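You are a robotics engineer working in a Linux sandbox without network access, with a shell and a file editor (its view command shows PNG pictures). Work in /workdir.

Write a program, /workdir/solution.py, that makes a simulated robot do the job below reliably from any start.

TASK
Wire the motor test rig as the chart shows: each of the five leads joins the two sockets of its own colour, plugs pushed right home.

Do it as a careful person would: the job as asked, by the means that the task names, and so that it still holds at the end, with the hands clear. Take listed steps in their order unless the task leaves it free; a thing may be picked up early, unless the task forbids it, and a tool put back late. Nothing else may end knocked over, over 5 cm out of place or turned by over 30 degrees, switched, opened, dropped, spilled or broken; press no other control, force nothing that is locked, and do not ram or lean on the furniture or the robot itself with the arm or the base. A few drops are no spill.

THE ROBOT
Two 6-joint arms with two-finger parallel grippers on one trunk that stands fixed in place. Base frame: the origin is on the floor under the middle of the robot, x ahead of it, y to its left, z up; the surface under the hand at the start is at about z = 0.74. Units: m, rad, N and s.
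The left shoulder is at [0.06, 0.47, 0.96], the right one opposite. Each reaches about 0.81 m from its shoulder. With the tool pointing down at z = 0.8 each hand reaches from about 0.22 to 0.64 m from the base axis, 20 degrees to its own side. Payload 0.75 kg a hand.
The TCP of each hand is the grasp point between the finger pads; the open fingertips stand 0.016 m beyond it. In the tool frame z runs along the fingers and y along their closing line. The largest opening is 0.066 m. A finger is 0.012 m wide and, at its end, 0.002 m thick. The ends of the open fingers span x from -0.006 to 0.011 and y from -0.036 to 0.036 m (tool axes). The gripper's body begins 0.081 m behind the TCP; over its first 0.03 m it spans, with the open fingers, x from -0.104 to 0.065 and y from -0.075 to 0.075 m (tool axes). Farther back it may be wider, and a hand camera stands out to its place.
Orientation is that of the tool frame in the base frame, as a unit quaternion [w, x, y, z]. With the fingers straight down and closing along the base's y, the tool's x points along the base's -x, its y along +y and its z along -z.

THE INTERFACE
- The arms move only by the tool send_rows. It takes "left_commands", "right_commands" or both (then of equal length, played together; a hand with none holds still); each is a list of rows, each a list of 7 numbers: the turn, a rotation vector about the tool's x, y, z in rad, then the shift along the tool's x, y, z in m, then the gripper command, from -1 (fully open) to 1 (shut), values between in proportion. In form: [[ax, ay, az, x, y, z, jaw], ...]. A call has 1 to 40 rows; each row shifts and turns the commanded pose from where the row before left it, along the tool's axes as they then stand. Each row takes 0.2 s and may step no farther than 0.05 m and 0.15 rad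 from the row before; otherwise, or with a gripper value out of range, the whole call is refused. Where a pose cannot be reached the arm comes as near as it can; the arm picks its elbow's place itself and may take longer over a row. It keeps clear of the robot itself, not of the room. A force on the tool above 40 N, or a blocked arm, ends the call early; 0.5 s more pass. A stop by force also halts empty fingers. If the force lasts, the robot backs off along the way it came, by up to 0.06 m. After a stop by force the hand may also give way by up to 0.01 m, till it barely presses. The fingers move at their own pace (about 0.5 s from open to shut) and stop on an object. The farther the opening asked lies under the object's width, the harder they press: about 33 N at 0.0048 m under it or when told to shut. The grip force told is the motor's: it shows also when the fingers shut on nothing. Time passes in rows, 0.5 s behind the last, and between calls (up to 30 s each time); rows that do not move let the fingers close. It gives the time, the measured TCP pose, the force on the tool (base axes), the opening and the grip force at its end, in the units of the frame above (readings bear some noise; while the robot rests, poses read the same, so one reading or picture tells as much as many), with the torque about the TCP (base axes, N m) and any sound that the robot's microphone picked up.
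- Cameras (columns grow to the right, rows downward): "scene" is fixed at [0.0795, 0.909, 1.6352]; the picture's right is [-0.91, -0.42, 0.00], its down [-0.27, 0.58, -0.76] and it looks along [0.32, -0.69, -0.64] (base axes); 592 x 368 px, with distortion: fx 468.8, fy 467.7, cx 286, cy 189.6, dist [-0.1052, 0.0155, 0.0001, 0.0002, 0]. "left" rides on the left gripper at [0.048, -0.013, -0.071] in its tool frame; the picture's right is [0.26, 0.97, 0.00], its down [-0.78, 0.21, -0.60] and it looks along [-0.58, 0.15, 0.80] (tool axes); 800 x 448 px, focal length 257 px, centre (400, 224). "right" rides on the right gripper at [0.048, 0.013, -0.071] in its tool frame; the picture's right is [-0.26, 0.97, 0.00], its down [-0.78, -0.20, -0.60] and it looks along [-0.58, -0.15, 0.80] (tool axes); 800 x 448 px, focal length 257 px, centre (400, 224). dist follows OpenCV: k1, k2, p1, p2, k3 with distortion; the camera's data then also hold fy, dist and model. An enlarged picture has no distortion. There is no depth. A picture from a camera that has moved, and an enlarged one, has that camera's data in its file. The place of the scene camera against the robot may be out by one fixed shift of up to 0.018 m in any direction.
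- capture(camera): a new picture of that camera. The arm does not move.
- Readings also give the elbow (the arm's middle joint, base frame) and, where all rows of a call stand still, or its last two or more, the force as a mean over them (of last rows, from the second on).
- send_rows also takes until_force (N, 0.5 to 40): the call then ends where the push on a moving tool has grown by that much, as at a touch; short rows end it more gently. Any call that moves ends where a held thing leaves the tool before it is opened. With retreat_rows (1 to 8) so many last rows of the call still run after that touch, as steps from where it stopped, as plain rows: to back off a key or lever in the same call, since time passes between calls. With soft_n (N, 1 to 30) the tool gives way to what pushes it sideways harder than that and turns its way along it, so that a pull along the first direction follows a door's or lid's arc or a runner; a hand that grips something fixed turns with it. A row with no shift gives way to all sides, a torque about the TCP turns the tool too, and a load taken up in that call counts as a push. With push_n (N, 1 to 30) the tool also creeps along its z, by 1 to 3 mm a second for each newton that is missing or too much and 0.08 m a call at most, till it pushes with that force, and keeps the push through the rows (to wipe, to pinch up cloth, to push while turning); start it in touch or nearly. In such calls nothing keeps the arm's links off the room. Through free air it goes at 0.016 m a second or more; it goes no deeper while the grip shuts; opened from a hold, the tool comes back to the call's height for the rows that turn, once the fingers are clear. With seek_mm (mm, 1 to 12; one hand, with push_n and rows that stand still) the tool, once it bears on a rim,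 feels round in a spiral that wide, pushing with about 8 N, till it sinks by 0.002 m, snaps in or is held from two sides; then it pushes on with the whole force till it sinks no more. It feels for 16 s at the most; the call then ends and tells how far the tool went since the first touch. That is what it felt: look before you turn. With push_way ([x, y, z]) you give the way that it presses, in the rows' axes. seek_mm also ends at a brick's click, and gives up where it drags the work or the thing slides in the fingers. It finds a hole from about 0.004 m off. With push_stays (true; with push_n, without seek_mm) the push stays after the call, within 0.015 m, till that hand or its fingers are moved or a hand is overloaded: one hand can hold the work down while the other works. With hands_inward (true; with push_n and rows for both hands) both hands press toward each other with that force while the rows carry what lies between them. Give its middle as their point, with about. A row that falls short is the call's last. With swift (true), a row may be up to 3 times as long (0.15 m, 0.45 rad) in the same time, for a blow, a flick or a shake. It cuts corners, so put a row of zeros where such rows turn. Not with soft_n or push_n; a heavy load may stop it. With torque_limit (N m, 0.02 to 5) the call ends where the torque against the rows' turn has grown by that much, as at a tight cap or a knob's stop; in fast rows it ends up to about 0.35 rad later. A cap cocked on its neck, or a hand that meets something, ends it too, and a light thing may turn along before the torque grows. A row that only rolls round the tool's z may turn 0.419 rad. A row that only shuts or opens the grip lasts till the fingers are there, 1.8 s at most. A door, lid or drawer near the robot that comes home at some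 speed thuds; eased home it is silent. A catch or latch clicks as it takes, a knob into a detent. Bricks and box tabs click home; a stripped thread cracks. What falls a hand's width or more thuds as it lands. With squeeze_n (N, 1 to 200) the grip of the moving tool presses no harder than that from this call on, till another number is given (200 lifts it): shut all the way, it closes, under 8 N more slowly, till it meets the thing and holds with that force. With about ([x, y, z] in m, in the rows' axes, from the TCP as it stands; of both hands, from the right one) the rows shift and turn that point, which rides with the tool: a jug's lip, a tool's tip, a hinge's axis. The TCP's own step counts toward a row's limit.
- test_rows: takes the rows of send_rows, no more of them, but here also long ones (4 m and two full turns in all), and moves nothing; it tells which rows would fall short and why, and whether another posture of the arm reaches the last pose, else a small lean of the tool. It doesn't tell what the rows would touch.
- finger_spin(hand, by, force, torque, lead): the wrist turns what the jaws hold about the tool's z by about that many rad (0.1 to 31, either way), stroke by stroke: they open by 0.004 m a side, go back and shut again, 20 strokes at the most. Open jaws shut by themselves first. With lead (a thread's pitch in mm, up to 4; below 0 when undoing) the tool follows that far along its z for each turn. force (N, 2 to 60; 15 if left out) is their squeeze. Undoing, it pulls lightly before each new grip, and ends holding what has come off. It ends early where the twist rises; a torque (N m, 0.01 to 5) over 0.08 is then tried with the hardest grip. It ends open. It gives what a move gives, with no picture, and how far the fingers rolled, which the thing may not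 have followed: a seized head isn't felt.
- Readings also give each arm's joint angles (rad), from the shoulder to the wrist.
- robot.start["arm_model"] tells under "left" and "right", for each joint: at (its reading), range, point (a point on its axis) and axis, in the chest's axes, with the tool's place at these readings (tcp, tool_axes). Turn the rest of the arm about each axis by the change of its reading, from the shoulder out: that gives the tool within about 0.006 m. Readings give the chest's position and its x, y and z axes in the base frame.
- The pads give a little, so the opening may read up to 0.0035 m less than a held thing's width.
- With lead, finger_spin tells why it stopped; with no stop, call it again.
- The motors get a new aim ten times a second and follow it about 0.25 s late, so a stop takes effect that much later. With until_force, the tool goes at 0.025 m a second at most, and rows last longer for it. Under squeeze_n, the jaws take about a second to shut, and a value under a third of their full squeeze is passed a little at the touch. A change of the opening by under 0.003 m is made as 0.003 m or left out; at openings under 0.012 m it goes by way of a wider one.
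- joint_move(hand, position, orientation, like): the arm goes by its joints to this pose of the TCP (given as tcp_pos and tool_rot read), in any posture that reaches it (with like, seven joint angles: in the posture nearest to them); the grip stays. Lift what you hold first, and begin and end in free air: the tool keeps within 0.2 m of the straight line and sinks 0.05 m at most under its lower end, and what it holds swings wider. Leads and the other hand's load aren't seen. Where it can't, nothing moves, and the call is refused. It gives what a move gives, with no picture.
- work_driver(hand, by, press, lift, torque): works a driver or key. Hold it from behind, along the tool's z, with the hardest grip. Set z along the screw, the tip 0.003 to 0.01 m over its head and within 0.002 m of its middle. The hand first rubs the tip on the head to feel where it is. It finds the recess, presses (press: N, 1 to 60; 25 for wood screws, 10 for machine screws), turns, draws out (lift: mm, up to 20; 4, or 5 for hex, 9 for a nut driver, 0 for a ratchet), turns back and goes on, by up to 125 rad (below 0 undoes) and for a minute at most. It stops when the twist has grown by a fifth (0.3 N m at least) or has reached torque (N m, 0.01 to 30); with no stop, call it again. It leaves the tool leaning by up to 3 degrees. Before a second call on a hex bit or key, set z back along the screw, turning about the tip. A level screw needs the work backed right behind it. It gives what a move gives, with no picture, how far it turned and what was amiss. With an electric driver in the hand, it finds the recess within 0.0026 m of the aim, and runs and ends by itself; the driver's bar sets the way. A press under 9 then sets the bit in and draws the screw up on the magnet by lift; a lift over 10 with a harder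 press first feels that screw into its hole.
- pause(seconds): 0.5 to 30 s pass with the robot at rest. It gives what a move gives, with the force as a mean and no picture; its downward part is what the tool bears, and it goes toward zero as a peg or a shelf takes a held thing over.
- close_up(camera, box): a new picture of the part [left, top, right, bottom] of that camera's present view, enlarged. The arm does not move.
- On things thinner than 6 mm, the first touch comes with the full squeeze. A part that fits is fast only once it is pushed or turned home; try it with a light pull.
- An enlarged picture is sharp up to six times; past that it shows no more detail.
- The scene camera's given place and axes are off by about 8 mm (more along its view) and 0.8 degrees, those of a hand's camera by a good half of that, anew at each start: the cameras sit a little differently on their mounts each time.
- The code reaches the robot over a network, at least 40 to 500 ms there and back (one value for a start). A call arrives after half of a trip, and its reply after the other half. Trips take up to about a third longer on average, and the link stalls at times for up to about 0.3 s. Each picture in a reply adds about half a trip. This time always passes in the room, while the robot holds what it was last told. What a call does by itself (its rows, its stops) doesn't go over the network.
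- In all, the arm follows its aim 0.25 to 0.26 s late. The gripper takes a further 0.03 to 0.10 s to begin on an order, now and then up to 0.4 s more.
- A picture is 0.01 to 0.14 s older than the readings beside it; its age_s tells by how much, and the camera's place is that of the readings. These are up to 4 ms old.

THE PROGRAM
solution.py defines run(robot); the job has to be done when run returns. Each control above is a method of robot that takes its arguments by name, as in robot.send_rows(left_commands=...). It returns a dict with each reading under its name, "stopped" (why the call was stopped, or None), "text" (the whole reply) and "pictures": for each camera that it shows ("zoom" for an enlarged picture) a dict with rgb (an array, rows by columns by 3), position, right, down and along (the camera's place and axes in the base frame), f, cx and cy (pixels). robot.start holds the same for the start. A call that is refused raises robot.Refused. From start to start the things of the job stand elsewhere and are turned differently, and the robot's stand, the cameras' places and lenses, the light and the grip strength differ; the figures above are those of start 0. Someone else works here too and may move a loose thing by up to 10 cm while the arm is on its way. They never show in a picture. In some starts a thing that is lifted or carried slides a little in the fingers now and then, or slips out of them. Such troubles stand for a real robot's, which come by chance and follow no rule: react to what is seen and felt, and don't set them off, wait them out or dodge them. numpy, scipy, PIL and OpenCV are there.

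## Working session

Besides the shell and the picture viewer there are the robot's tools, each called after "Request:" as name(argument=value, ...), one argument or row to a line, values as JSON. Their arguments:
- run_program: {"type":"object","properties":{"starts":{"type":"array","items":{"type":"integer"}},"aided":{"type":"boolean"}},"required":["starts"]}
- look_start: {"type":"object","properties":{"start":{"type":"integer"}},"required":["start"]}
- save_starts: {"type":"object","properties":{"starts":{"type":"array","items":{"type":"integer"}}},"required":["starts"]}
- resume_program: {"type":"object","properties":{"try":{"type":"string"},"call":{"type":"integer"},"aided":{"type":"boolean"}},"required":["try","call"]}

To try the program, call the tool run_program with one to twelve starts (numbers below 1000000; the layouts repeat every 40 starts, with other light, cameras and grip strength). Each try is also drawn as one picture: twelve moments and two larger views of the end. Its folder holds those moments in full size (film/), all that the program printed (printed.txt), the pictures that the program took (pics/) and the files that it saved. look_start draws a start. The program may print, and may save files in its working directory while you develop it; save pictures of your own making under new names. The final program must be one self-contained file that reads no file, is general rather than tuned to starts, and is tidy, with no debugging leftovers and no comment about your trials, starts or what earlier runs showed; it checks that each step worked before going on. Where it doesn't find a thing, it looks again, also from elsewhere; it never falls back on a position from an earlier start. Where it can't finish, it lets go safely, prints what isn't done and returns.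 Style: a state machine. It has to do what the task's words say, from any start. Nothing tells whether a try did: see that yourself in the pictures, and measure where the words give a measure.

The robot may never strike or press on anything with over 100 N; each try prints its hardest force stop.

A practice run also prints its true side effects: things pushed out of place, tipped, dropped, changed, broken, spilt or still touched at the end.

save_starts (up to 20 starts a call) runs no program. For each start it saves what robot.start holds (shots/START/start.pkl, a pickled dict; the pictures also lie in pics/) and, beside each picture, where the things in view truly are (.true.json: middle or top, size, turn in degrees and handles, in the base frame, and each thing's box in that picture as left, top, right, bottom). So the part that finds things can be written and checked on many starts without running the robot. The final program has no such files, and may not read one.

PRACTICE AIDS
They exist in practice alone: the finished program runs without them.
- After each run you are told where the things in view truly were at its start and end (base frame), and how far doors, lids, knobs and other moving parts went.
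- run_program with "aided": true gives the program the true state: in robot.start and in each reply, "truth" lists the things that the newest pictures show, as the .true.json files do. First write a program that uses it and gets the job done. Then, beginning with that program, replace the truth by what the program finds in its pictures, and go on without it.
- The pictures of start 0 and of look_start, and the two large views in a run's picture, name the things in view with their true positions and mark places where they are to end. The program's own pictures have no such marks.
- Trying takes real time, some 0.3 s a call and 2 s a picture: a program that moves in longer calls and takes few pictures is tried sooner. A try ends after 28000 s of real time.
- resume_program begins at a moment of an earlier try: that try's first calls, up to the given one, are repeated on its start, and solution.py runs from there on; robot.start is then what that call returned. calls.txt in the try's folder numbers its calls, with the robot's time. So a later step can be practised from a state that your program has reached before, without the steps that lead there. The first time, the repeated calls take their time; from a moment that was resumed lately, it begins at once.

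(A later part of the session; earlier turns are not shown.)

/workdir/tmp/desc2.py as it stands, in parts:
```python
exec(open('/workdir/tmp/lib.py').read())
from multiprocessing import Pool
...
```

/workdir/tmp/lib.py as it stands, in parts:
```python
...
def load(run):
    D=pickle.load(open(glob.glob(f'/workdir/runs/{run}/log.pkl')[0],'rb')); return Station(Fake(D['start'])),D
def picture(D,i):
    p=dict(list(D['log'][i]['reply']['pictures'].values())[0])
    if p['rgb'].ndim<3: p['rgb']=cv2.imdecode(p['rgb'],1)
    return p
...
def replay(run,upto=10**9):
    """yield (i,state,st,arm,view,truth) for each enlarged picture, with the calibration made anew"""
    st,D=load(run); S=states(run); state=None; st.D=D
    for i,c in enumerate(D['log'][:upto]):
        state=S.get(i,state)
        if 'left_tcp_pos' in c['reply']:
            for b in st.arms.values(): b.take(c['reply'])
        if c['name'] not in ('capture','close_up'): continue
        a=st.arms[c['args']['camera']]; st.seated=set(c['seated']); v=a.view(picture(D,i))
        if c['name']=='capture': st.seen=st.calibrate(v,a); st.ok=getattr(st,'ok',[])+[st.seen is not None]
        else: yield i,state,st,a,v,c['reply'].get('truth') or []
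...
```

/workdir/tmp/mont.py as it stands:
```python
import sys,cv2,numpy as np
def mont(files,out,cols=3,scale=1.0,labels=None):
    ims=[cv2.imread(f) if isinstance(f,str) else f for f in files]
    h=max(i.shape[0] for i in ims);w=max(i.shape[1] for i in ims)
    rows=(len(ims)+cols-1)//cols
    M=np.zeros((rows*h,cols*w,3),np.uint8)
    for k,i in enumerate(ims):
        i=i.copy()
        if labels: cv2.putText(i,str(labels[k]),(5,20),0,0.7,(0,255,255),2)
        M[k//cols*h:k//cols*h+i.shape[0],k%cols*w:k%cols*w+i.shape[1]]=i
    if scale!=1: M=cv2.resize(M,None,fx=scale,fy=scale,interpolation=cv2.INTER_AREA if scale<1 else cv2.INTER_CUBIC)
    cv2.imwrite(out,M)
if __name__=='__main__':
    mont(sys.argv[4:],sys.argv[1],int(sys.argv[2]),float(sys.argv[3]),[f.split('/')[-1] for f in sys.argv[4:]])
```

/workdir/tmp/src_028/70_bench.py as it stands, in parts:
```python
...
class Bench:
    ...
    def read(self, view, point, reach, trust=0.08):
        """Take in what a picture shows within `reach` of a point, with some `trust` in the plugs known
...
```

Request:
run_program(
  starts=[4027,307,347,387,106,186,124,130,135,138,136,129],
)

```text
start 4027: the program ran to its end; ended at 1190 s after 651 calls; force stops 0; side effects: none; picture: runs/034_start4027/film.png
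truly, at the start (base frame, m): blue lead middle [0.209, -0.076, 0.742]; blue plug middle [0.219, 0.092, 0.745], turned -3.0 degrees; blue plug middle [0.198, -0.245, 0.745], turned -4.0 degrees; red lead middle [0.251, 0.056, 0.742]; red plug middle [0.224, 0.223, 0.745], turned -177.0 degrees; red plug middle [0.278, -0.111, 0.745], turned 11.0 degrees; green lead middle [0.391, -0.156, 0.742]; green plug middle [0.417, 0.011, 0.745], turned 173.0 degrees; green plug middle [0.366, -0.323, 0.745], turned -6.0 degrees; black lead middle [0.375, 0.022, 0.743]; black plug middle [0.344, 0.188, 0.745], turned -170.0 degrees; black plug middle [0.407, -0.144, 0.746], turned -79.0 degrees; yellow lead middle [0.335, -0.078, 0.743]; yellow plug middle [0.387, 0.082, 0.746], turned -101.0 degrees; yellow plug middle [0.283, -0.239, 0.745], turned -16.0 degrees; wiring chart middle [0.645, -0.086, 0.873], turned -90.0 degrees
truly, at the end (base frame, m): blue lead middle [0.38, -0.156, 0.778]; blue plug middle [0.434, -0.035, 0.778], turned -84.0 degrees; blue plug middle [0.434, -0.286, 0.778], turned -84.0 degrees; red lead middle [0.351, 0.088, 0.764]; red plug middle [0.434, 0.171, 0.778], turned -90.0 degrees; red plug middle [0.434, 0.006, 0.778], turned -90.0 degrees; green lead middle [0.348, -0.179, 0.759]; green plug middle [0.434, -0.117, 0.778], turned -90.0 degrees; green plug middle [0.434, -0.245, 0.778], turned 76.0 degrees; black lead middle [0.343, 0.092, 0.76]; black plug middle [0.434, 0.13, 0.778], turned -90.0 degrees; black plug middle [0.434, 0.047, 0.778], turned -90.0 degrees; yellow lead middle [0.348, -0.141, 0.759]; yellow plug middle [0.434, -0.076, 0.778], turned -79.0 degrees; yellow plug middle [0.434, -0.204, 0.778], turned -158.0 degrees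; scrap tray middle [0.4, -0.525, 0.751], turned -90.0 degrees
seated 10 picks 20 troubles 0 real 1179 cpu 54

start 307: the program ran to its end; ended at 1284 s after 657 calls; force stops 0; side effects: none; picture: runs/034_start307/film.png
truly, at the start (base frame, m): blue lead middle [0.209, -0.076, 0.742]; blue plug middle [0.219, 0.092, 0.745], turned -3.0 degrees; blue plug middle [0.198, -0.245, 0.745], turned -4.0 degrees; red lead middle [0.251, 0.056, 0.742]; red plug middle [0.224, 0.223, 0.745], turned -177.0 degrees; red plug middle [0.278, -0.111, 0.745], turned 11.0 degrees; green lead middle [0.391, -0.156, 0.742]; green plug middle [0.417, 0.011, 0.745], turned 173.0 degrees; green plug middle [0.366, -0.323, 0.745], turned -6.0 degrees; black lead middle [0.375, 0.022, 0.743]; black plug middle [0.344, 0.188, 0.745], turned -170.0 degrees; black plug middle [0.407, -0.144, 0.746], turned -79.0 degrees; yellow lead middle [0.335, -0.078, 0.743]; yellow plug middle [0.387, 0.083, 0.746], turned -101.0 degrees; yellow plug middle [0.283, -0.239, 0.745], turned -16.0 degrees; wiring chart middle [0.645, -0.086, 0.873], turned -90.0 degrees
truly, at the end (base frame, m): blue lead middle [0.388, -0.164, 0.778]; blue plug middle [0.434, -0.035, 0.778], turned -89.0 degrees; blue plug middle [0.434, -0.286, 0.778], turned -91.0 degrees; red lead middle [0.349, 0.09, 0.771]; red plug middle [0.434, 0.171, 0.778], turned 102.0 degrees; red plug middle [0.434, 0.006, 0.778], turned 88.0 degrees; green lead middle [0.376, -0.155, 0.758]; green plug middle [0.434, -0.117, 0.778], turned 104.0 degrees; green plug middle [0.434, -0.245, 0.778], turned -105.0 degrees; black lead middle [0.379, 0.127, 0.771]; black plug middle [0.434, 0.047, 0.778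], turned 90.0 degrees; black plug middle [0.434, 0.13, 0.778], turned 90.0 degrees; yellow lead middle [0.35, -0.129, 0.758]; yellow plug middle [0.434, -0.076, 0.778], turned -43.0 degrees; yellow plug middle [0.434, -0.204, 0.778], turned -93.0 degrees; scrap tray middle [0.4, -0.525, 0.751], turned -90.0 degrees
lift: stopped in row 5 (right hand): the held thing left the tool; the commanded pose is now the measured one
seated 10 picks 17 troubles 1 real 1255 cpu 52

start 347: the program ran to its end; ended at 1239 s after 602 calls; force stops 0; side effects: none; picture: runs/034_start347/film.png
truly, at the start (base frame, m): blue lead middle [0.209, -0.076, 0.742]; blue plug middle [0.219, 0.092, 0.745], turned -3.0 degrees; blue plug middle [0.198, -0.245, 0.745], turned -4.0 degrees; red lead middle [0.251, 0.056, 0.742]; red plug middle [0.224, 0.223, 0.745], turned -177.0 degrees; red plug middle [0.278, -0.111, 0.745], turned 11.0 degrees; green lead middle [0.391, -0.156, 0.742]; green plug middle [0.417, 0.011, 0.745], turned 173.0 degrees; green plug middle [0.366, -0.323, 0.745], turned -6.0 degrees; black lead middle [0.375, 0.022, 0.743]; black plug middle [0.344, 0.188, 0.745], turned -170.0 degrees; black plug middle [0.407, -0.144, 0.746], turned -79.0 degrees; yellow lead middle [0.335, -0.078, 0.743]; yellow plug middle [0.387, 0.082, 0.746], turned -101.0 degrees; yellow plug middle [0.283, -0.239, 0.745], turned -16.0 degrees; scrap tray middle [0.4, -0.525, 0.751], turned -90.0 degrees
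truly, at the end (base frame, m): blue lead middle [0.378, -0.163, 0.775]; blue plug middle [0.434, -0.035, 0.778], turned 90.0 degrees; blue plug middle [0.434, -0.286, 0.778], turned 85.0 degrees; red lead middle [0.354, 0.075, 0.762]; red plug middle [0.434, 0.17, 0.778], turned 85.0 degrees; red plug middle [0.434, 0.006, 0.778], turned -90.0 degrees; green lead middle [0.348, -0.178, 0.758]; green plug middle [0.434, -0.117, 0.778], turned -96.0 degrees; green plug middle [0.434, -0.245, 0.778], turned 94.0 degrees; black lead middle [0.345, 0.087, 0.763]; black plug middle [0.434, 0.13, 0.778], turned 90.0 degrees; black plug middle [0.434, 0.047, 0.778], turned 94.0 degrees; yellow lead middle [0.349, -0.141, 0.757]; yellow plug middle [0.434, -0.076, 0.778], turned -48.0 degrees; yellow plug middle [0.434, -0.204, 0.778], turned -137.0 degrees; scrap tray middle [0.4, -0.525, 0.751], turned -90.0 degrees
seated 10 picks 17 troubles 0 real 1172 cpu 44

start 387: the program ran to its end; ended at 2394 s after 1111 calls; force stops 0; side effects: none; picture: runs/034_start387/film.png
truly, at the start (base frame, m): blue lead middle [0.209, -0.076, 0.742]; blue plug middle [0.219, 0.092, 0.745], turned -3.0 degrees; red lead middle [0.251, 0.056, 0.742]; red plug middle [0.224, 0.223, 0.745], turned -177.0 degrees; red plug middle [0.278, -0.111, 0.745], turned 11.0 degrees; green lead middle [0.391, -0.156, 0.742]; green plug middle [0.417, 0.011, 0.745], turned 173.0 degrees; green plug middle [0.366, -0.323, 0.745], turned -6.0 degrees; black lead middle [0.375, 0.022, 0.743]; black plug middle [0.344, 0.188, 0.745], turned -170.0 degrees; black plug middle [0.407, -0.144, 0.746], turned -79.0 degrees; yellow lead middle [0.335, -0.078, 0.743]; yellow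 plug middle [0.387, 0.082, 0.746], turned -101.0 degrees; wiring chart middle [0.645, -0.086, 0.873], turned -90.0 degrees; scrap tray middle [0.4, -0.525, 0.751], turned -90.0 degrees
truly, at the end (base frame, m): blue lead middle [0.381, -0.164, 0.775]; blue plug middle [0.434, -0.035, 0.778], turned 91.0 degrees; blue plug middle [0.434, -0.286, 0.778], turned 90.0 degrees; red lead middle [0.348, 0.093, 0.77]; red plug middle [0.434, 0.17, 0.778], turned -90.0 degrees; red plug middle [0.434, 0.006, 0.778], turned -91.0 degrees; green lead middle [0.354, -0.167, 0.76]; green plug middle [0.434, -0.117, 0.778], turned 86.0 degrees; green plug middle [0.434, -0.245, 0.778], turned 97.0 degrees; black lead middle [0.342, 0.09, 0.763]; black plug middle [0.434, 0.129, 0.778], turned -92.0 degrees; black plug middle [0.434, 0.047, 0.778], turned 95.0 degrees; yellow lead middle [0.359, -0.122, 0.757]; yellow plug middle [0.434, -0.076, 0.778], turned 85.0 degrees; yellow plug middle [0.434, -0.204, 0.778], turned 90.0 degrees; scrap tray middle [0.4, -0.525, 0.751], turned -90.0 degrees
fetch: stopped in row 15 (left hand): the force on the tool changed by as much as was asked; the commanded pose now lies on the row's line, as far along as the tool got
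fetch: stopped in row 13 (left hand): the force on the tool changed by as much as was asked; the commanded pose now lies on the row's line, as far along as the tool got
seated 10 picks 28 troubles 2 real 2057 cpu 103

start 106: the program ran to its end; ended at 1318 s after 651 calls; force stops 0; side effects: none; picture: runs/034_start106/film.png
truly, at the start (base frame, m): blue lead middle [0.261, 0.04, 0.742]; blue plug middle [0.279, 0.208, 0.745], turned -5.0 degrees; blue plug middle [0.243, -0.128, 0.745], turned -6.0 degrees; red lead middle [0.386, 0.072, 0.744]; red plug middle [0.348, 0.236, 0.745], turned 178.0 degrees; red plug middle [0.423, -0.091, 0.745], turned 10.0 degrees; green lead middle [0.32, -0.166, 0.742]; green plug middle [0.29, 0.001, 0.745], turned -170.0 degrees; green plug middle [0.351, -0.332, 0.745], turned 11.0 degrees; black lead middle [0.375, 0.092, 0.742]; black plug middle [0.402, 0.258, 0.745], turned 177.0 degrees; black plug middle [0.348, -0.074, 0.745], turned -13.0 degrees; yellow lead middle [0.438, -0.155, 0.742]; yellow plug middle [0.441, 0.014, 0.745], turned 11.0 degrees; yellow plug middle [0.441, -0.324, 0.745], turned 168.0 degrees; wiring chart middle [0.647, -0.067, 0.873], turned -90.0 degrees
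truly, at the end (base frame, m): blue lead middle [0.376, -0.163, 0.775]; blue plug middle [0.434, -0.035, 0.778], turned 94.0 degrees; blue plug middle [0.434, -0.286, 0.778], turned 90.0 degrees; red lead middle [0.348, 0.087, 0.773]; red plug middle [0.434, 0.171, 0.778], turned 17.0 degrees; red plug middle [0.434, 0.006, 0.778], turned 88.0 degrees; green lead middle [0.347, -0.18, 0.763]; green plug middle [0.434, -0.117, 0.778], turned -93.0 degrees; green plug middle [0.434, -0.245, 0.778], turned 92.0 degrees; black lead middle [0.346, 0.099, 0.765]; black plug middle [0.434, 0.13, 0.778], turned 90.0 degrees; black plug middle [0.434, 0.047, 0.778], turned 90.0 degrees; yellow lead middle [0.346, -0.144, 0.759]; yellow plug middle [0.434, -0.076, 0.778], turned -90.0 degrees; yellow plug middle [0.434, -0.204, 0.778], turned -95.0 degrees; scrap tray middle [0.4, -0.525, 0.751], turned -90.0 degrees
seated 10 picks 16 troubles 0 real 1222 cpu 54

start 186: the program ran to its end; ended at 1364 s after 825 calls; force stops 0; side effects: none; picture: runs/034_start186/film.png
truly, at the start (base frame, m): blue lead middle [0.261, 0.04, 0.742]; blue plug middle [0.279, 0.208, 0.745], turned -5.0 degrees; blue plug middle [0.243, -0.128, 0.745], turned -6.0 degrees; red lead middle [0.386, 0.072, 0.744]; red plug middle [0.348, 0.236, 0.745], turned 178.0 degrees; red plug middle [0.423, -0.091, 0.745], turned 10.0 degrees; green lead middle [0.32, -0.166, 0.742]; green plug middle [0.29, 0.001, 0.745], turned -170.0 degrees; green plug middle [0.351, -0.332, 0.745], turned 11.0 degrees; black lead middle [0.375, 0.092, 0.742]; black plug middle [0.402, 0.258, 0.745], turned 177.0 degrees; black plug middle [0.348, -0.074, 0.745], turned -13.0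 degrees; yellow lead middle [0.438, -0.155, 0.742]; yellow plug middle [0.441, 0.014, 0.745], turned 11.0 degrees; yellow plug middle [0.441, -0.324, 0.745], turned 168.0 degrees; wiring chart middle [0.647, -0.067, 0.873], turned -90.0 degrees
truly, at the end (base frame, m): blue lead middle [0.376, -0.161, 0.776]; blue plug middle [0.434, -0.035, 0.778], turned -90.0 degrees; blue plug middle [0.434, -0.286, 0.778], turned -90.0 degrees; red lead middle [0.4, 0.153, 0.773]; red plug middle [0.381, 0.163, 0.747], turned -37.0 degrees; red plug middle [0.434, 0.171, 0.778], turned 90.0 degrees; green lead middle [0.347, -0.179, 0.76]; green plug middle [0.434, -0.117, 0.778], turned 20.0 degrees; green plug middle [0.434, -0.245, 0.778], turned 91.0 degrees; black lead middle [0.389, 0.129, 0.775]; black plug middle [0.434, 0.13, 0.778], turned 90.0 degrees; black plug middle [0.433, 0.048, 0.778], turned 89.0 degrees; yellow lead middle [0.394, -0.111, 0.767]; yellow plug middle [0.434, -0.076, 0.778], turned -120.0 degrees; yellow plug middle [0.434, -0.204, 0.778], turned 90.0 degrees; scrap tray middle [0.4, -0.525, 0.751], turned -90.0 degrees
fetch: stopped in row 5 (right hand): the force on the tool changed by as much as was asked; the commanded pose now lies on the row's line, as far along as the tool got
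fetch: stopped in row 6 (left hand): the force on the tool changed by as much as was asked; the commanded pose now lies on the row's line, as far along as the tool got
not done: socket 4 from the left (red, +) has no plug
seated 9 picks 17 troubles 2 real 1554 cpu 113

start 124: the program ran to its end; ended at 1199 s after 612 calls; force stops 0; side effects: none; picture: runs/034_start124/film.png
truly, at the start (base frame, m): blue lead middle [0.226, 0.111, 0.745]; blue plug middle [0.247, 0.277, 0.746], turned 179.0 degrees; blue plug middle [0.222, -0.057, 0.746], turned 5.0 degrees; red lead middle [0.236, -0.014, 0.743]; red plug middle [0.264, 0.143, 0.746], turned -109.0 degrees; red plug middle [0.253, -0.18, 0.745], turned -172.0 degrees; green lead middle [0.32, 0.129, 0.742]; green plug middle [0.328, 0.298, 0.745], turned 178.0 degrees; green plug middle [0.314, -0.04, 0.745], turned -1.0 degrees; black lead middle [0.388, 0.1, 0.742]; black plug middle [0.368, 0.268, 0.745], turned -177.0 degrees; black plug middle [0.409, -0.068, 0.745], turned 9.0 degrees; yellow lead middle [0.386, -0.029, 0.744]; yellow plug middle [0.416, 0.137, 0.746], turned -125.0 degrees; yellow plug middle [0.369, -0.197, 0.745], turned -2.0 degrees; wiring chart middle [0.645, 0.04, 0.873], turned -90.0 degrees
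truly, at the end (base frame, m): blue lead middle [0.375, -0.059, 0.775]; blue plug middle [0.434, 0.065, 0.778], turned 90.0 degrees; blue plug middle [0.434, -0.186, 0.778], turned 89.0 degrees; red lead middle [0.348, 0.188, 0.771]; red plug middle [0.434, 0.271, 0.778], turned 90.0 degrees; red plug middle [0.434, 0.106, 0.778], turned 90.0 degrees; green lead middle [0.347, -0.075, 0.762]; green plug middle [0.434, -0.017, 0.778], turned 90.0 degrees; green plug middle [0.434, -0.145, 0.778], turned 90.0 degrees; black lead middle [0.399, 0.229, 0.769]; black plug middle [0.433, 0.147, 0.778], turned -92.0 degrees; black plug middle [0.434, 0.229, 0.778], turned 90.0 degrees; yellow lead middle [0.35, -0.037, 0.759]; yellow plug middle [0.434, 0.024, 0.778], turned -87.0 degrees; yellow plug middle [0.434, -0.104, 0.778], turned 160.0 degrees; clutch nut middle [0.26, -0.52, 0.746], turned -90.0 degrees
seated 10 picks 16 troubles 0 real 1196 cpu 46

start 130: the program ran to its end; ended at 931 s after 516 calls; force stops 0; side effects: none; picture: runs/034_start130/film.png
truly, at the start (base frame, m): blue lead middle [0.268, -0.114, 0.742]; blue plug middle [0.291, 0.053, 0.745], turned -7.0 degrees; blue plug middle [0.245, -0.282, 0.745], turned -8.0 degrees; red lead middle [0.453, -0.007, 0.742]; red plug middle [0.459, 0.162, 0.745], turned 96.0 degrees; red plug middle [0.445, -0.176, 0.745], turned 25.0 degrees; green lead middle [0.363, -0.115, 0.742]; green plug middle [0.36, 0.054, 0.745], turned -179.0 degrees; green plug middle [0.368, -0.284, 0.745], turned 3.0 degrees; black lead middle [0.391, 0.004, 0.742]; black plug middle [0.404, 0.173, 0.745], turned 175.0 degrees; black plug middle [0.378, -0.164, 0.745], turned -4.0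 degrees; yellow lead middle [0.428, -0.106, 0.742]; yellow plug middle [0.439, 0.062, 0.745], turned 173.0 degrees; yellow plug middle [0.419, -0.275, 0.745], turned 0.0 degrees; wiring chart middle [0.697, -0.13, 0.873], turned -90.0 degrees
truly, at the end (base frame, m): blue lead middle [0.426, -0.163, 0.775]; blue plug middle [0.484, -0.035, 0.778], turned 91.0 degrees; blue plug middle [0.484, -0.286, 0.778], turned -87.0 degrees; red lead middle [0.406, 0.093, 0.767]; red plug middle [0.484, 0.171, 0.778], turned 90.0 degrees; red plug middle [0.484, 0.006, 0.778], turned 89.0 degrees; green lead middle [0.397, -0.179, 0.763]; green plug middle [0.484, -0.117, 0.778], turned 137.0 degrees; green plug middle [0.484, -0.245, 0.778], turned 91.0 degrees; black lead middle [0.404, 0.109, 0.772]; black plug middle [0.484, 0.13, 0.778], turned 90.0 degrees; black plug middle [0.484, 0.047, 0.778], turned 90.0 degrees; yellow lead middle [0.398, -0.141, 0.761]; yellow plug middle [0.484, -0.076, 0.778], turned 85.0 degrees; yellow plug middle [0.484, -0.204, 0.778], turned 89.0 degrees; clutch nut middle [0.31, -0.62, 0.746], turned -90.0 degrees
seated 10 picks 12 troubles 0 real 910 cpu 34

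start 135: the program ran to its end; ended at 1043 s after 588 calls; force stops 0; side effects: none; picture: runs/034_start135/film.png
truly, at the start (base frame, m): blue lead middle [0.374, -0.071, 0.742]; blue plug middle [0.329, 0.092, 0.745], turned 16.0 degrees; blue plug middle [0.419, -0.234, 0.745], turned 15.0 degrees; red lead middle [0.501, 0.154, 0.743]; red plug middle [0.456, 0.316, 0.745], turned -166.0 degrees; red plug middle [0.539, -0.01, 0.746], turned 8.0 degrees; green lead middle [0.387, 0.082, 0.742]; green plug middle [0.379, 0.251, 0.745], turned -177.0 degrees; green plug middle [0.396, -0.087, 0.745], turned 4.0 degrees; black lead middle [0.433, 0.028, 0.742]; black plug middle [0.431, 0.197, 0.745], turned 180.0 degrees; black plug middle [0.436, -0.141, 0.745], turned 2.0 degrees; yellow lead middle [0.51, 0.087, 0.743]; yellow plug middle [0.528, 0.253, 0.745], turned -179.0 degrees; yellow plug middle [0.473, -0.077, 0.745], turned -5.0 degrees
truly, at the end (base frame, m): blue lead middle [0.477, -0.063, 0.772]; blue plug middle [0.534, 0.065, 0.778], turned -89.0 degrees; blue plug middle [0.534, -0.186, 0.778], turned -75.0 degrees; red lead middle [0.451, 0.187, 0.763]; red plug middle [0.534, 0.271, 0.778], turned 90.0 degrees; red plug middle [0.534, 0.106, 0.778], turned 91.0 degrees; green lead middle [0.455, -0.057, 0.76]; green plug middle [0.534, -0.017, 0.778], turned -90.0 degrees; green plug middle [0.534, -0.145, 0.778], turned -91.0 degrees; black lead middle [0.444, 0.188, 0.764]; black plug middle [0.534, 0.23, 0.778], turned -94.0 degrees; black plug middle [0.534, 0.147, 0.778], turned -85.0 degrees; yellow lead middle [0.492, -0.073, 0.802]; yellow plug middle [0.534, 0.024, 0.778], turned -90.0 degrees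; yellow plug middle [0.534, -0.104, 0.778], turned 91.0 degrees; clutch nut middle [0.36, -0.52, 0.746], turned -90.0 degrees
lift: stopped in row 5 (right hand): the held thing left the tool; the commanded pose is now the measured one
seated 10 picks 16 troubles 1 real 1055 cpu 44

start 138: the program ran to its end; ended at 1216 s after 627 calls; force stops 1, the hardest at 40 N; side effects: none; picture: runs/034_start138/film.png
truly, at the start (base frame, m): blue lead middle [0.324, 0.004, 0.742]; blue plug middle [0.343, 0.172, 0.745], turned -6.0 degrees; blue plug middle [0.306, -0.164, 0.745], turned -6.0 degrees; red lead middle [0.411, 0.073, 0.742]; red plug middle [0.463, 0.234, 0.745], turned 145.0 degrees; red plug middle [0.377, -0.093, 0.745], turned 121.0 degrees; green lead middle [0.408, -0.141, 0.742]; green plug middle [0.407, 0.028, 0.745], turned 179.0 degrees; green plug middle [0.41, -0.31, 0.745], turned 2.0 degrees; black lead middle [0.461, -0.149, 0.742]; black plug middle [0.44, 0.018, 0.745], turned -173.0 degrees; black plug middle [0.484, -0.317, 0.745], turned 7.0 degrees; yellow lead middle [0.501, 0.016, 0.742]; yellow plug middle [0.521, 0.183, 0.745], turned 168.0 degrees; yellow plug middle [0.487, -0.153, 0.745], turned -4.0 degrees
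truly, at the end (base frame, m): blue lead middle [0.476, -0.163, 0.775]; blue plug middle [0.534, -0.035, 0.778], turned -90.0 degrees; blue plug middle [0.534, -0.286, 0.778], turned -90.0 degrees; red lead middle [0.449, 0.087, 0.765]; red plug middle [0.534, 0.171, 0.778], turned -15.0 degrees; red plug middle [0.534, 0.006, 0.778], turned 88.0 degrees; green lead middle [0.447, -0.18, 0.76]; green plug middle [0.534, -0.117, 0.778], turned -53.0 degrees; green plug middle [0.534, -0.245, 0.778], turned 90.0 degrees; black lead middle [0.443, 0.088, 0.761]; black plug middle [0.534, 0.13, 0.778], turned -90.0 degrees; black plug middle [0.534, 0.047, 0.778], turned -90.0 degrees; yellow lead middle [0.448, -0.137, 0.759]; yellow plug middle [0.534, -0.076, 0.778], turned 90.0 degrees; yellow plug middle [0.534, -0.204, 0.778], turned 96.0 degrees; clutch nut middle [0.36, -0.62, 0.746], turned -90.0 degrees
push: stopped in row 3 (left hand): the force on the tool passed its limit at 40 N (the readings are from after the stop); the commanded pose is now the measured one
seated 10 picks 14 troubles 0 real 1168 cpu 41

start 136: the program ran to its end; ended at 903 s after 545 calls; force stops 0; side effects: none; picture: runs/034_start136/film.png
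truly, at the start (base frame, m): blue lead middle [0.328, 0.102, 0.743]; blue plug middle [0.312, 0.269, 0.745], turned -176.0 degrees; blue plug middle [0.316, -0.065, 0.745], turned -152.0 degrees; red lead middle [0.34, 0.007, 0.743]; red plug middle [0.306, 0.171, 0.746], turned 15.0 degrees; red plug middle [0.346, -0.16, 0.745], turned -175.0 degrees; green lead middle [0.512, -0.041, 0.742]; green plug middle [0.517, 0.128, 0.745], turned 179.0 degrees; green plug middle [0.51, -0.209, 0.745], turned -2.0 degrees; black lead middle [0.424, 0.118, 0.742]; black plug middle [0.408, 0.287, 0.745], turned -175.0 degrees; black plug middle [0.441, -0.05, 0.745], turned 6.0 degrees; yellow lead middle [0.506, 0.079, 0.744]; yellow plug middle [0.492, 0.247, 0.745], turned -177.0 degrees; yellow plug middle [0.529, -0.089, 0.745], turned -44.0 degrees
truly, at the end (base frame, m): blue lead middle [0.475, -0.063, 0.775]; blue plug middle [0.534, 0.065, 0.778], turned -89.0 degrees; blue plug middle [0.534, -0.186, 0.778], turned -94.0 degrees; red lead middle [0.45, 0.189, 0.766]; red plug middle [0.534, 0.271, 0.778], turned -64.0 degrees; red plug middle [0.534, 0.106, 0.778], turned 87.0 degrees; green lead middle [0.448, -0.079, 0.76]; green plug middle [0.534, -0.016, 0.778], turned -91.0 degrees; green plug middle [0.534, -0.145, 0.778], turned 91.0 degrees; black lead middle [0.445, 0.188, 0.761]; black plug middle [0.534, 0.23, 0.778], turned 90.0 degrees; black plug middle [0.534, 0.147, 0.778], turned 86.0 degrees; yellow lead middle [0.449, -0.033, 0.761]; yellow plug middle [0.534, 0.024, 0.778], turned -90.0 degrees; yellow plug middle [0.534, -0.104, 0.778], turned -90.0 degrees; clutch nut middle [0.36, -0.52, 0.746], turned -90.0 degrees
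seated 10 picks 11 troubles 0 real 829 cpu 35

start 129: the program ran to its end; ended at 1374 s after 770 calls; force stops 0; side effects: none; picture: runs/034_start129/film.png
truly, at the start (base frame, m): blue lead middle [0.253, -0.02, 0.742]; blue plug middle [0.238, 0.149, 0.745], turned 5.0 degrees; blue plug middle [0.267, -0.188, 0.745], turned 5.0 degrees; red lead middle [0.428, -0.201, 0.742]; red plug middle [0.457, -0.035, 0.745], turned 164.0 degrees; red plug middle [0.399, -0.368, 0.745], turned -8.0 degrees; green lead middle [0.332, -0.154, 0.743]; green plug middle [0.351, 0.014, 0.746], turned -28.0 degrees; green plug middle [0.315, -0.322, 0.745], turned 175.0 degrees; black lead middle [0.355, -0.08, 0.742]; black plug middle [0.331, 0.088, 0.745], turned -174.0 degrees; black plug middle [0.381, -0.247, 0.745], turned 9.0 degrees; yellow lead middle [0.401, -0.037, 0.742]; yellow plug middle [0.381, 0.13, 0.745], turned -175.0 degrees; yellow plug middle [0.422, -0.205, 0.745], turned 8.0 degrees; wiring chart middle [0.695, -0.11, 0.873], turned -90.0 degrees
truly, at the end (base frame, m): blue lead middle [0.427, -0.213, 0.775]; blue plug middle [0.484, -0.085, 0.778], turned -141.0 degrees; blue plug middle [0.484, -0.336, 0.778], turned 89.0 degrees; red lead middle [0.418, 0.055, 0.77]; red plug middle [0.484, -0.044, 0.778], turned -89.0 degrees; red plug middle [0.484, 0.121, 0.778], turned 89.0 degrees; green lead middle [0.397, -0.227, 0.761]; green plug middle [0.484, -0.167, 0.778], turned 92.0 degrees; green plug middle [0.484, -0.295, 0.778], turned 91.0 degrees; black lead middle [0.393, 0.036, 0.759]; black plug middle [0.484, 0.08, 0.778], turned -90.0 degrees; black plug middle [0.484, -0.003, 0.778], turned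 -89.0 degrees; yellow lead middle [0.398, -0.189, 0.759]; yellow plug middle [0.484, -0.126, 0.778], turned -82.0 degrees; yellow plug middle [0.484, -0.254, 0.778], turned -106.0 degrees; scrap tray middle [0.45, -0.575, 0.751], turned -90.0 degrees
lift: stopped in row 5 (left hand): the held thing left the tool; the commanded pose is now the measured one
seated 10 picks 23 troubles 1 real 1634 cpu 60
```

```bash
cd /workdir; python3 tmp/ev.py '034_*' | cut -c1-330
```

```text
== 034_start106 s Fyel? s yel7 yel5 gre8 gre6 Fbla s Fbla? s blu9 blu4 Fbla Fbla bla1 bla2 Fred s red0 red3 
  651 END picks 16 troubles 0
== 034_start124 yel5 Fbla yel7 Fgre gre6 s gre8 blu4 blu9 bla2 s Fbla Fbla 
  421 take black 295.1 151.5 -111 -> 1 left 22 0; grip 19 off 0.5 -1.5 0.1 w 0.0097; line; in; push; 453 socket 0.87 0.33 7.5 -4
   Fred s Fred s red3 red0 
  612 END picks 16 troubles 0
== 034_start129 yel7 yel5 gre8 gre6 blu9 Fred s s blu4 Fbla s 
  325 take black 324.8 223.4 103 -> 1 left 22 8; grip 19 off -0.6 -0.6 0.9 w 0.0097; 334 STOP stopped in row 5 (left hand): the held thing left the tool; the commanded pose is now the 
   s bla1 
  379 take black 347.1 -92.1 -85 -> 2 right 17 0; grip 16 off 1.2 0.1 -2.4 w 0.0097; line(p11 0.93 tip -10.3,-1.1,6.0); line; in; push; 418 socket 0.75 0.68 -0.1 0
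   s s 
  459 fetch red None; fetch cost 2.7 least 2.1 12; pinch right 319.3 -186.8 heading -19 tilt 15 off 1.0 3.4 2.4 w 0.0 to 324.4 43.5; drawn w 0.0
   s 
  499 take red 269.1 -306.6 59 -> 3 right 27 16; gone
  504 take red 250.6 -302.7 89 -> 3 right 22 8; gone
  509 take red 310.7 -119.8 -76 -> 0 left 27 0; gone
  516 fetch red 319.1 -142.5; fetch cost 5.8 least 5.7 11; pinch right 221.7 -50.3 heading 150 tilt 28 off -7.0 2.1 -0.0 w 0.0 to 349.0 -434.5; drawn w 0.0
   s red3 
  588 take red 356.0 -76.6 96 -> 0 right 22 0 relay; grip 19 off 0.3 1.3 -0.4 w 0.0097; lay 306.0 -12.2 -1
   Fred Fred Fred 
  680 take red 322.8 -70.2 111 -> 0 right 22 0 relay; grip 19 off 0.4 1.3 -0.1 w 0.0097; lay 306.0 -12.2 -1
   red0 
  770 END picks 23 troubles 1
== 034_start130 yel5 Fred s yel7 gre8 gre6 blu4 blu9 red3 red0 Fbla s bla2 s bla1 
  516 END picks 12 troubles 0
== 034_start135 s Fyel 
  86 take green 396.0 -82.1 -87 -> 8 right 17 8; grip 23 off 0.5 -0.3 0.0 w 0.0098; 96 STOP stopped in row 5 (right hand): the held thing left the tool; the commanded pose is now the
   gre6 
  135 take green 399.7 -105.2 -65 -> 8 right 22 8; grip 19 off 0.9 -1.1 -2.2 w 0.0101; line; MISS; line; in; push
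   Fred red0 red3 Fyel s yel5 
  336 take yellow 439.9 37.2 -15 -> 7 right 22 16; gone
   yel7 blu9 blu4 Fbla s bla1 bla2 
  588 END picks 16 troubles 1
== 034_start136 yel5 s yel7 gre8 s Fbla? s gre6 blu4 blu9 bla1 bla2 red0 s red3 
  545 END picks 11 troubles 0
== 034_start138 yel7 yel5 gre8 gre6 
  201 take blue 339.5 164.6 83 -> 4 left 27 0; grip 19 off -0.4 0.5 1.0 w 0.0099; line; MISS; line; in; 244 STOP  stopped in row 3 (left hand): the force on the tool passed its limit at 40 N (the reading; NOSNAP(11.1); push
   Fbla s blu9 Fbla s 
  376 take black 391.8 344.4 84 -> 1 left 22 0; grip 19 off -1.4 -0.3 0.7 w 0.0097; line; MISS; line; in; push
   Fbla bla2 Fred s red0 red3 
  627 END picks 14 troubles 0
== 034_start186 s Fyel? s yel7 yel5 gre8 gre6 blu4 blu9 Fbla s bla1 bla2 
  434 fetch red 306.8 142.9; fetch cost 12.7 least 3.0 20; pinch right 396.6 -44.1 heading 25 tilt 15 off -0.6 3.7 0.9 w 0.002 to 301.9 49.7; 448 STOP stopped in row 5 (right hand): the force on the tool changed by as much as was asked; the 
  454 fetch red 330.4 -63.1; fetch cost 12.0 least 2.1 26; pinch left 388.8 43.3 heading -5 tilt 28 off 1.7 -0.1 1.9 w 0.0014 to 298.4 197.6; 470 STOP stopped in row 6 (left hand): the force on the tool changed by as much as was asked; the c
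   Fred Fred s Fred 
  546 take red 299.3 15.9 -95 -> 0 left 22 0; grip 19 off -3.5 -1.5 -3.4 w 0.0098; line(p-6 0.59 tip -16.4,-0.1,-3.8); in; NOSNAP(21.9); 580 socket 0.93 0.78 2.1 -2; press 0; push
  595 fetch red 387.5 165.2; fetch cost 500.0 least 6.9 3
  605 fetch red 386.2 163.6; fetch cost 500.0 least 9.9 3
  615 fetch red 386.2 163.6; fetch cost 500.0 least 10.4 3
  625 fetch red 386.3 163.9; fetch cost 500.0 least 9.9 3
  635 fetch red 386.1 163.7; fetch cost 500.0 least 11.1 3
  645 fetch red 386.1 163.8; fetch cost 500.0 least 10.6 3
  655 fetch red 386.2 163.7; fetch cost 500.0 least 6.2 3
  665 fetch red 386.3 163.5; fetch cost 500.0 least 10.6 3
  675 fetch red 386.2 163.9; fetch cost 500.0 least 10.4 2
  685 fetch red 386.3 164.0; fetch cost 500.0 least 9.9 3
  723 fetch red 386.1 163.7; fetch cost 500.0 least 7.6 3
  734 fetch red 386.8 163.8; fetch cost 500.0 least 10.7 3
  744 fetch red 386.8 163.8; fetch cost 500.0 least 10.4 3
  754 fetch red 386.7 163.8; fetch cost 500.0 least 9.9 3
  764 fetch red 386.9 164.0; fetch cost 500.0 least 10.4 2
  774 fetch red 386.9 163.9; fetch cost 500.0 least 10.6 3
  784 fetch red 386.8 163.9; fetch cost 500.0 least 10.4 3
  794 fetch red 386.8 163.8; fetch cost 500.0 least 11.4 3
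  804 fetch red 386.7 163.8; fetch cost 500.0 least 7.0 3
  814 fetch red 386.7 163.7; fetch cost 500.0 least 3.0 4
  825 END picks 17 troubles 2
== 034_start307 Fblu s yel7 Fbla s yel5 gre6 gre8 blu4 s Fbla Fblu s Fbla? 
  413 take blue 203.2 39.0 -139 -> 9 left 32 -8 relay; grip 23 off 1.3 -1.7 -0.6 w 0.0096; lay 293.2 11.6 0
   blu9 bla2 bla1 
  539 take red 264.9 -108.0 -86 -> 3 right 22 -8; grip 19 off 0.6 -0.2 -0.8 w 0.0096; 548 STOP stopped in row 5 (right hand): the held thing left the tool; the commanded pose is now the
   red3 red0 
  657 END picks 17 troubles 1
== 034_start347 Fblu yel5 yel7 gre8 Fbla s 
  219 take green 422.0 12.6 57 -> 6 right 27 -8; gone
  225 take green 421.9 12.5 57 -> 6 right 22 -8; gone
  230 take green 421.9 12.5 57 -> 6 right 17 -8; gone
   Fgre gre6 bla1 bla2 red3 red0 Fblu s 
  480 take blue 333.8 -33.0 93 -> 4 right 22 0; grip 19 off 0.1 0.4 -0.0 w 0.0099; line; MISS; line; in; push
   blu9 
  602 END picks 17 troubles 0
== 034_start387 
  64 fetch blue 204.4 -234.4; fetch cost 5.2 least 2.5 29; pinch left 211.6 -6.4 heading -156 tilt 28 off -1.5 0.0 -2.5 w 0.0018 to 358.2 263.1; 81 STOP stopped in row 15 (left hand): the force on the tool changed by as much as was asked; the 
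   s Fblu gre8 Fbla 
  182 take green 425.8 9.1 62 -> 6 right 22 -8; gone
   s 
  189 take green 425.7 9.4 62 -> 6 right 27 -8; gone
   s gre6 s Fbla? Fyel s Fbla? yel5 s Fyel? s 
  486 fetch blue None; fetch cost 4.4 least 3.1 13; pinch left 213.1 -69.9 heading -145 tilt 28 off 0.2 -0.9 -3.2 w 0.001 to 358.3 292.7; 505 STOP stopped in row 13 (left hand): the force on the tool changed by as much as was asked; the 
   s Fblu? 
  566 take yellow 246.2 -76.7 -120 -> 7 left 32 0 relay; grip 19 off -1.3 0.6 1.7 w 0.0098; lay 298.8 -57.6 -44
  586 take yellow 278.5 -54.8 -76 -> 7 right 17 0; grip 27 off 0.6 -1.3 1.1 w 0.0101; line(p-9 0.82 tip -19.4,-0.6,-3.4); line; in; push
   bla1 bla2 Fred Fred s red0 red3 
  823 take blue 304.1 -127.2 115 -> 4 right 22 0; grip 19 off -0.3 0.9 0.6 w 0.0098; line; MISS; line; MISS; line; in; push
   s Fblu? s 
  981 fetch blue None; fetch cost 5.2 least 4.9 9; pinch right 206.0 -31.2 heading -180 tilt 15 off 0.1 0.1 -1.8 w 0.0003 to 324.7 -186.9; drawn w 0.0
   Fblu 
  1022 take blue 279.2 -40.0 -123 -> 9 left 27 0 relay; grip 19 off -0.1 -0.6 1.1 w 0.0098; lay 294.5 -28.1 0
   blu9 
  1111 END picks 28 troubles 2
== 034_start4027 Fblu yel5 yel7 gre8 Fbla s 
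  225 take green 420.4 12.1 60 -> 6 right 22 -8; gone
   s 
  233 take green 420.3 12.1 60 -> 6 right 27 -8; gone
   s 
  240 take green 420.2 12.1 60 -> 6 right 17 -8; gone
   s Fgre gre6 blu9 blu4 Fbla s bla1 bla2 Fred s red3 Fred s 
  564 take red 214.6 -2.3 124 -> 0 right 22 16 relay; grip 19 off 0.5 0.8 -3.4 w 0.0103; lay 292.6 11.6 0
   red0 
  651 END picks 20 troubles 0
```

View /workdir/runs/034_start186/film.png

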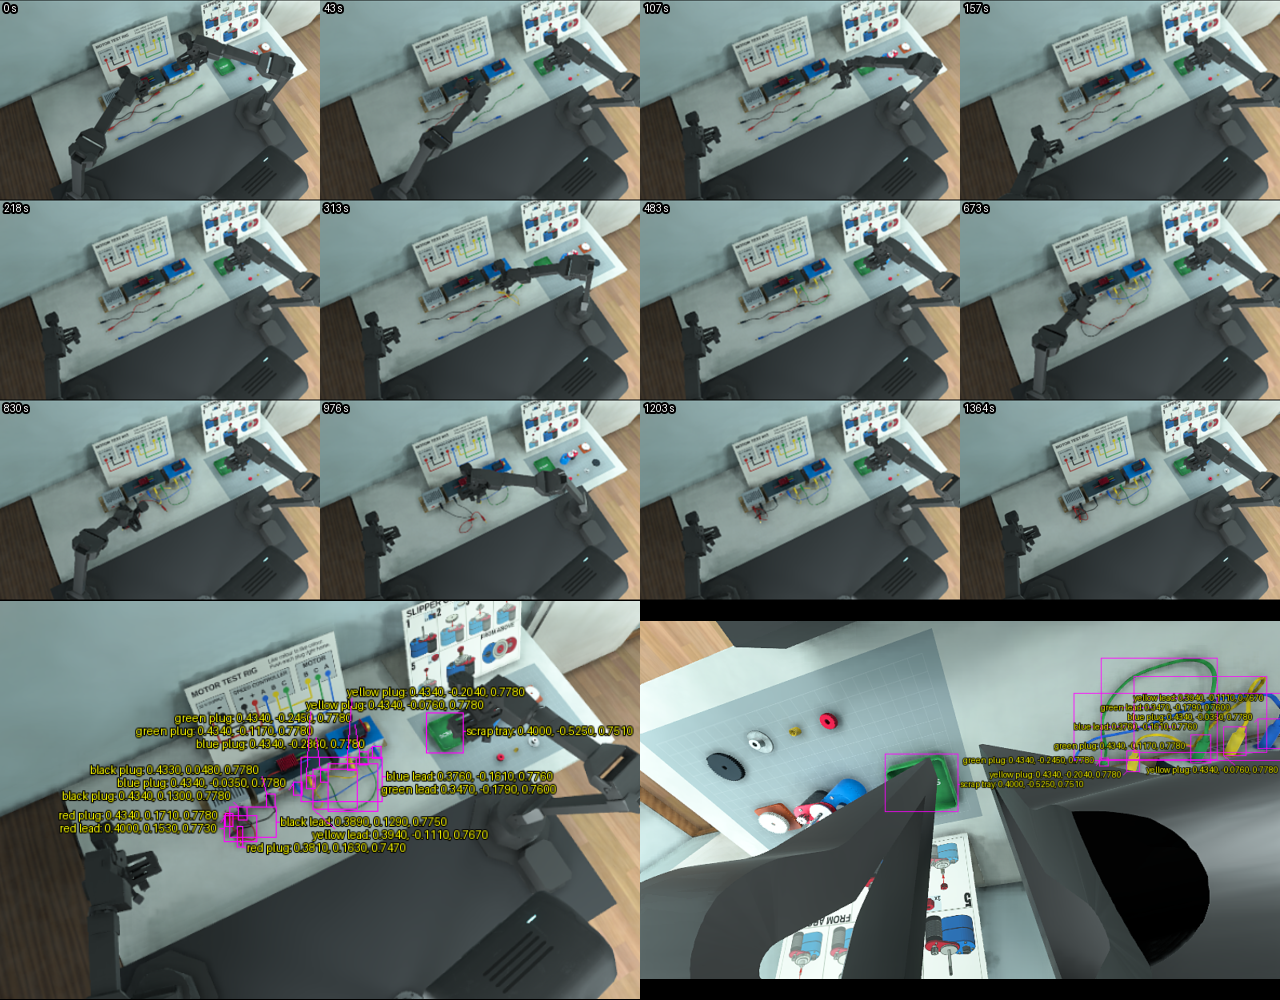

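```bash
cd /workdir && awk '{n=$1; sub(/^\.+/,"",n); if (n+0>=50 && n+0<=606) print}' runs/034_start186/trace.txt | grep -v -E 'sight|bear|tip|saw (bla|yel|blu|gre)|merit| in |^\.[0-9]+ [A-Z_]+$|grip|line|push snap|socket' | awk '{k=$2" "$3" "int($4/8)" "int($5/8); if ($2=="saw" && seen[k]++) next; print}' | cut -c1-160
```

```text
.55   saw red 349.2 233.3 98 0.99
63 scan [('green', '354.7 -326.0', np.float64(1.08), np.float64(0.0)), ('yellow', '445.8 -318.2', np.float64(0.77), np.float64(0.0)), ('red', '425.5 -84.7', np.
.65   saw red 425.1 -84.4 -81 1.06
.65   saw red 388.5 74.5 -49 0.34
.65   saw red 382.9 92.6 135 0.25
65 layers red/bla
65 search yellow
.67   saw red 391.6 70.4 -53 0.34
.69   saw red 377.0 99.0 -56 0.31
103 fetch yellow None
.112   snags [0]
112   fetch cost 14.5 least 3.1 15
121   pinch right 430.2 -195.9 heading -48 tilt 40 off 2.2 2.9 0.2 w 0.0014 to 295.3 -400.2
123   drawn w 0.0008
.127   saw red 355.7 104.6 87 0.97
.127   saw red 336.3 -226.1 -103 0.82
.127   saw red 342.6 -208.8 63 0.46
.127   saw red 355.2 -35.0 107 0.31
.127   saw red 353.0 31.0 80 0.31
.127   saw red 347.9 -193.9 -91 0.25
.127   saw red 355.3 51.6 -88 0.24
.127   saw red 422.6 -91.2 -81 0.03
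127 layers gre/bla red/bla yel/gre
127 search yellow
129 take yellow 418.0 -379.0 23 -> 7 right 12 8  [0. 0. 0. 0.]
164 layers gre/bla red/bla yel/gre
164 take yellow 382.7 -219.3 35 -> 5 right 12 -8  [0. 0. 0. 0.]
.198   saw red 353.1 33.0 80 0.33
.198   saw red 356.7 -59.7 -70 0.24
.198   saw red 361.7 53.7 -81 0.2
198 layers gre/bla red/bla yel/bla yel/gre yel/red
200 take green 354.3 -326.2 -76 -> 8 right 22 0  [0. 0. 0. 0.]
.234   saw red 337.7 -223.9 -98 0.94
.234   saw red 351.8 -0.4 -97 0.43
234 layers gre/bla gre/red red/bla yel/bla yel/red
234 take green 293.6 -0.5 85 -> 6 right 17 0  [0. 0. 0. 0.]
.269   saw red 352.4 1.7 -98 0.43
.269   saw red 355.0 -54.1 -65 0.34
269 layers blu/bla gre/red red/bla
272 take blue 279.4 205.7 84 -> 4 left 22 0  [0. 0. 0. 0.]
.306   saw red 361.4 -47.5 -65 0.41
.306   saw red 356.8 18.2 70 0.26
306 layers bla/red blu/bla blu/red gre/red red/bla
309 take blue 226.8 -163.7 -72 -> 9 right 12 -24  [0. 0. 0. 0.]
343 layers blu/gre blu/yel gre/red red/bla
343 fetch black 347.4 -69.2
.350   snags [np.int64(3)]
350   fetch cost 4.4 least 3.7 28
359   pinch left 380.4 151.2 heading -88 tilt 15 off -1.4 -1.3 -0.4 w 0.0022 to 267.6 252.9
361   drawn w 0.002
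.365   saw red 361.8 161.4 34 0.98
.365   saw red 319.3 -127.5 -75 0.86
.365   saw red 284.5 54.6 -70 0.34
.365   saw red 334.0 -230.0 -89 0.05
365 layers bla/red blu/gre blu/yel gre/red red/bla
365 search black
367 take black 325.7 339.5 55 -> 1 left 22 0  [0. 0. 0. 0.]
.400   saw red 358.0 164.6 39 0.99
400 layers bla/red blu/gre blu/yel gre/red red/bla
400 take black 278.4 24.2 -92 -> 2 left 17 0  [0.04 0.13 0.01 0.25]
.434   saw red 306.8 142.9 115 0.91
.434   saw red 353.3 -84.5 -138 0.91
.434   saw red 400.9 63.2 8 0.37
.434   saw red 384.8 63.4 171 0.32
.434   saw red 318.1 -134.6 -66 0.06
.434   saw red 359.8 171.0 48 0.06
434 layers bla/red blu/gre blu/yel yel/red
434 fetch red 306.8 142.9
.436   saw red 401.8 41.8 -1 0.32
.438   snags [np.int64(51)]
438   fetch cost 12.7 least 3.0 20
448   pinch right 396.6 -44.1 heading 25 tilt 15 off -0.6 3.7 0.9 w 0.002 to 301.9 49.7
.454   saw red 330.4 -63.1 -164 0.97
.454   saw red 381.4 59.1 174 0.31
.454   saw red 360.5 -84.6 -147 0.06
454 layers bla/red blu/gre blu/yel red/bla
454 fetch red 330.4 -63.1
.456   saw red 400.9 66.5 -178 0.32
.461   saw red 422.5 10.4 -114 0.28
.461   snags [0]
461   fetch cost 12.0 least 2.1 26
470   pinch left 388.8 43.3 heading -5 tilt 28 off 1.7 -0.1 1.9 w 0.0014 to 298.4 197.6
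.476   saw red 328.3 -76.0 -165 0.95
.476   saw red 296.1 147.8 120 0.83
.476   saw red 364.6 66.9 -20 0.35
476 layers bla/red blu/gre blu/yel red/bla yel/red
476 fetch red 296.1 147.8
.481   snags [0]
481   fetch cost 13.1 least 6.7 22
490   pinch left 326.0 99.2 heading -81 tilt 15 off -0.2 -1.3 -1.3 w 0.0014 to 328.3 -47.0
492   drawn w 0.0011
.496   saw red 311.3 54.3 90 0.98
.496   saw red 341.7 -76.1 -163 0.91
.496   saw red 384.5 20.8 -130 0.41
.496   saw red 398.2 34.9 40 0.38
496 layers bla/red blu/gre blu/yel red/bla yel/bla yel/red
496 fetch red 311.3 54.3
.498   saw red 367.9 5.5 -130 0.32
.502   snags [np.int64(53), np.int64(50), np.int64(53)]
502   fetch cost 12.1 least 2.7 25
512   pinch right 314.3 12.1 heading 107 tilt 15 off 0.2 2.2 0.1 w 0.0022 to 266.1 -397.7
514   drawn w 0.0022
.518   saw red 338.3 -167.6 48 0.95
518 layers blu/gre blu/yel gre/red
518 search red
.526   saw red 252.1 -364.0 109 0.93
526 fetch red 252.1 -364.0
.532   snags [np.int64(51)]
532   fetch cost 4.7 least 3.3 28
540   pinch right 277.3 -263.9 heading 92 tilt 28 off 0.8 -0.4 0.0 w 0.0014 to 267.5 108.6
542   drawn w 0.0017
.546   saw red 275.4 -45.6 -172 0.94
.546   saw red 299.3 15.9 -95 0.88
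546 layers blu/gre blu/yel red/bla
546 take red 299.3 15.9 -95 -> 0 left 22 0  [0.05 0.07 0.03 0.07]
576   push NO SNAP 21.9 -0.2 2.5
580 press 0
.595   saw red 387.5 165.2 168 0.88
.595   saw red 373.1 168.4 -127 0.37
.595   saw red 391.6 146.6 -11 0.31
.595   saw red 269.4 -48.5 179 0.02
595 layers blu/gre blu/yel red/bla
595 fetch red 387.5 165.2
.605   snags [0]
605   fetch cost 500.0 least 6.9 3
605 fetch red 386.2 163.6
```

```bash
cd /workdir && cat > tmp/sh.py <<'EOF'
exec(open('/workdir/tmp/lib.py').read())
run=sys.argv[1]; st,D=load(run); ims=[]
for a in sys.argv[2:]:
    i=max(k for k in range(int(a)) if D['log'][k]['name'] in('close_up','capture'))
    im=picture(D,i)['rgb'][::-1,::-1,::-1].copy(); im=cv2.resize(im,(640,358),interpolation=cv2.INTER_AREA); cv2.putText(im,str(i),(5,20),0,0.6,(0,0,255),2); ims.append(im)
while len(ims)%2: ims.append(0*ims[0])
cv2.imwrite('/workdir/tmp/a.png',np.vstack([np.hstack(ims[k:k+2]) for k in range(0,len(ims),2)]))
EOF
python3 tmp/sh.py 034_start186 400 434 518 546 595 605
```

```text
(no output)
```

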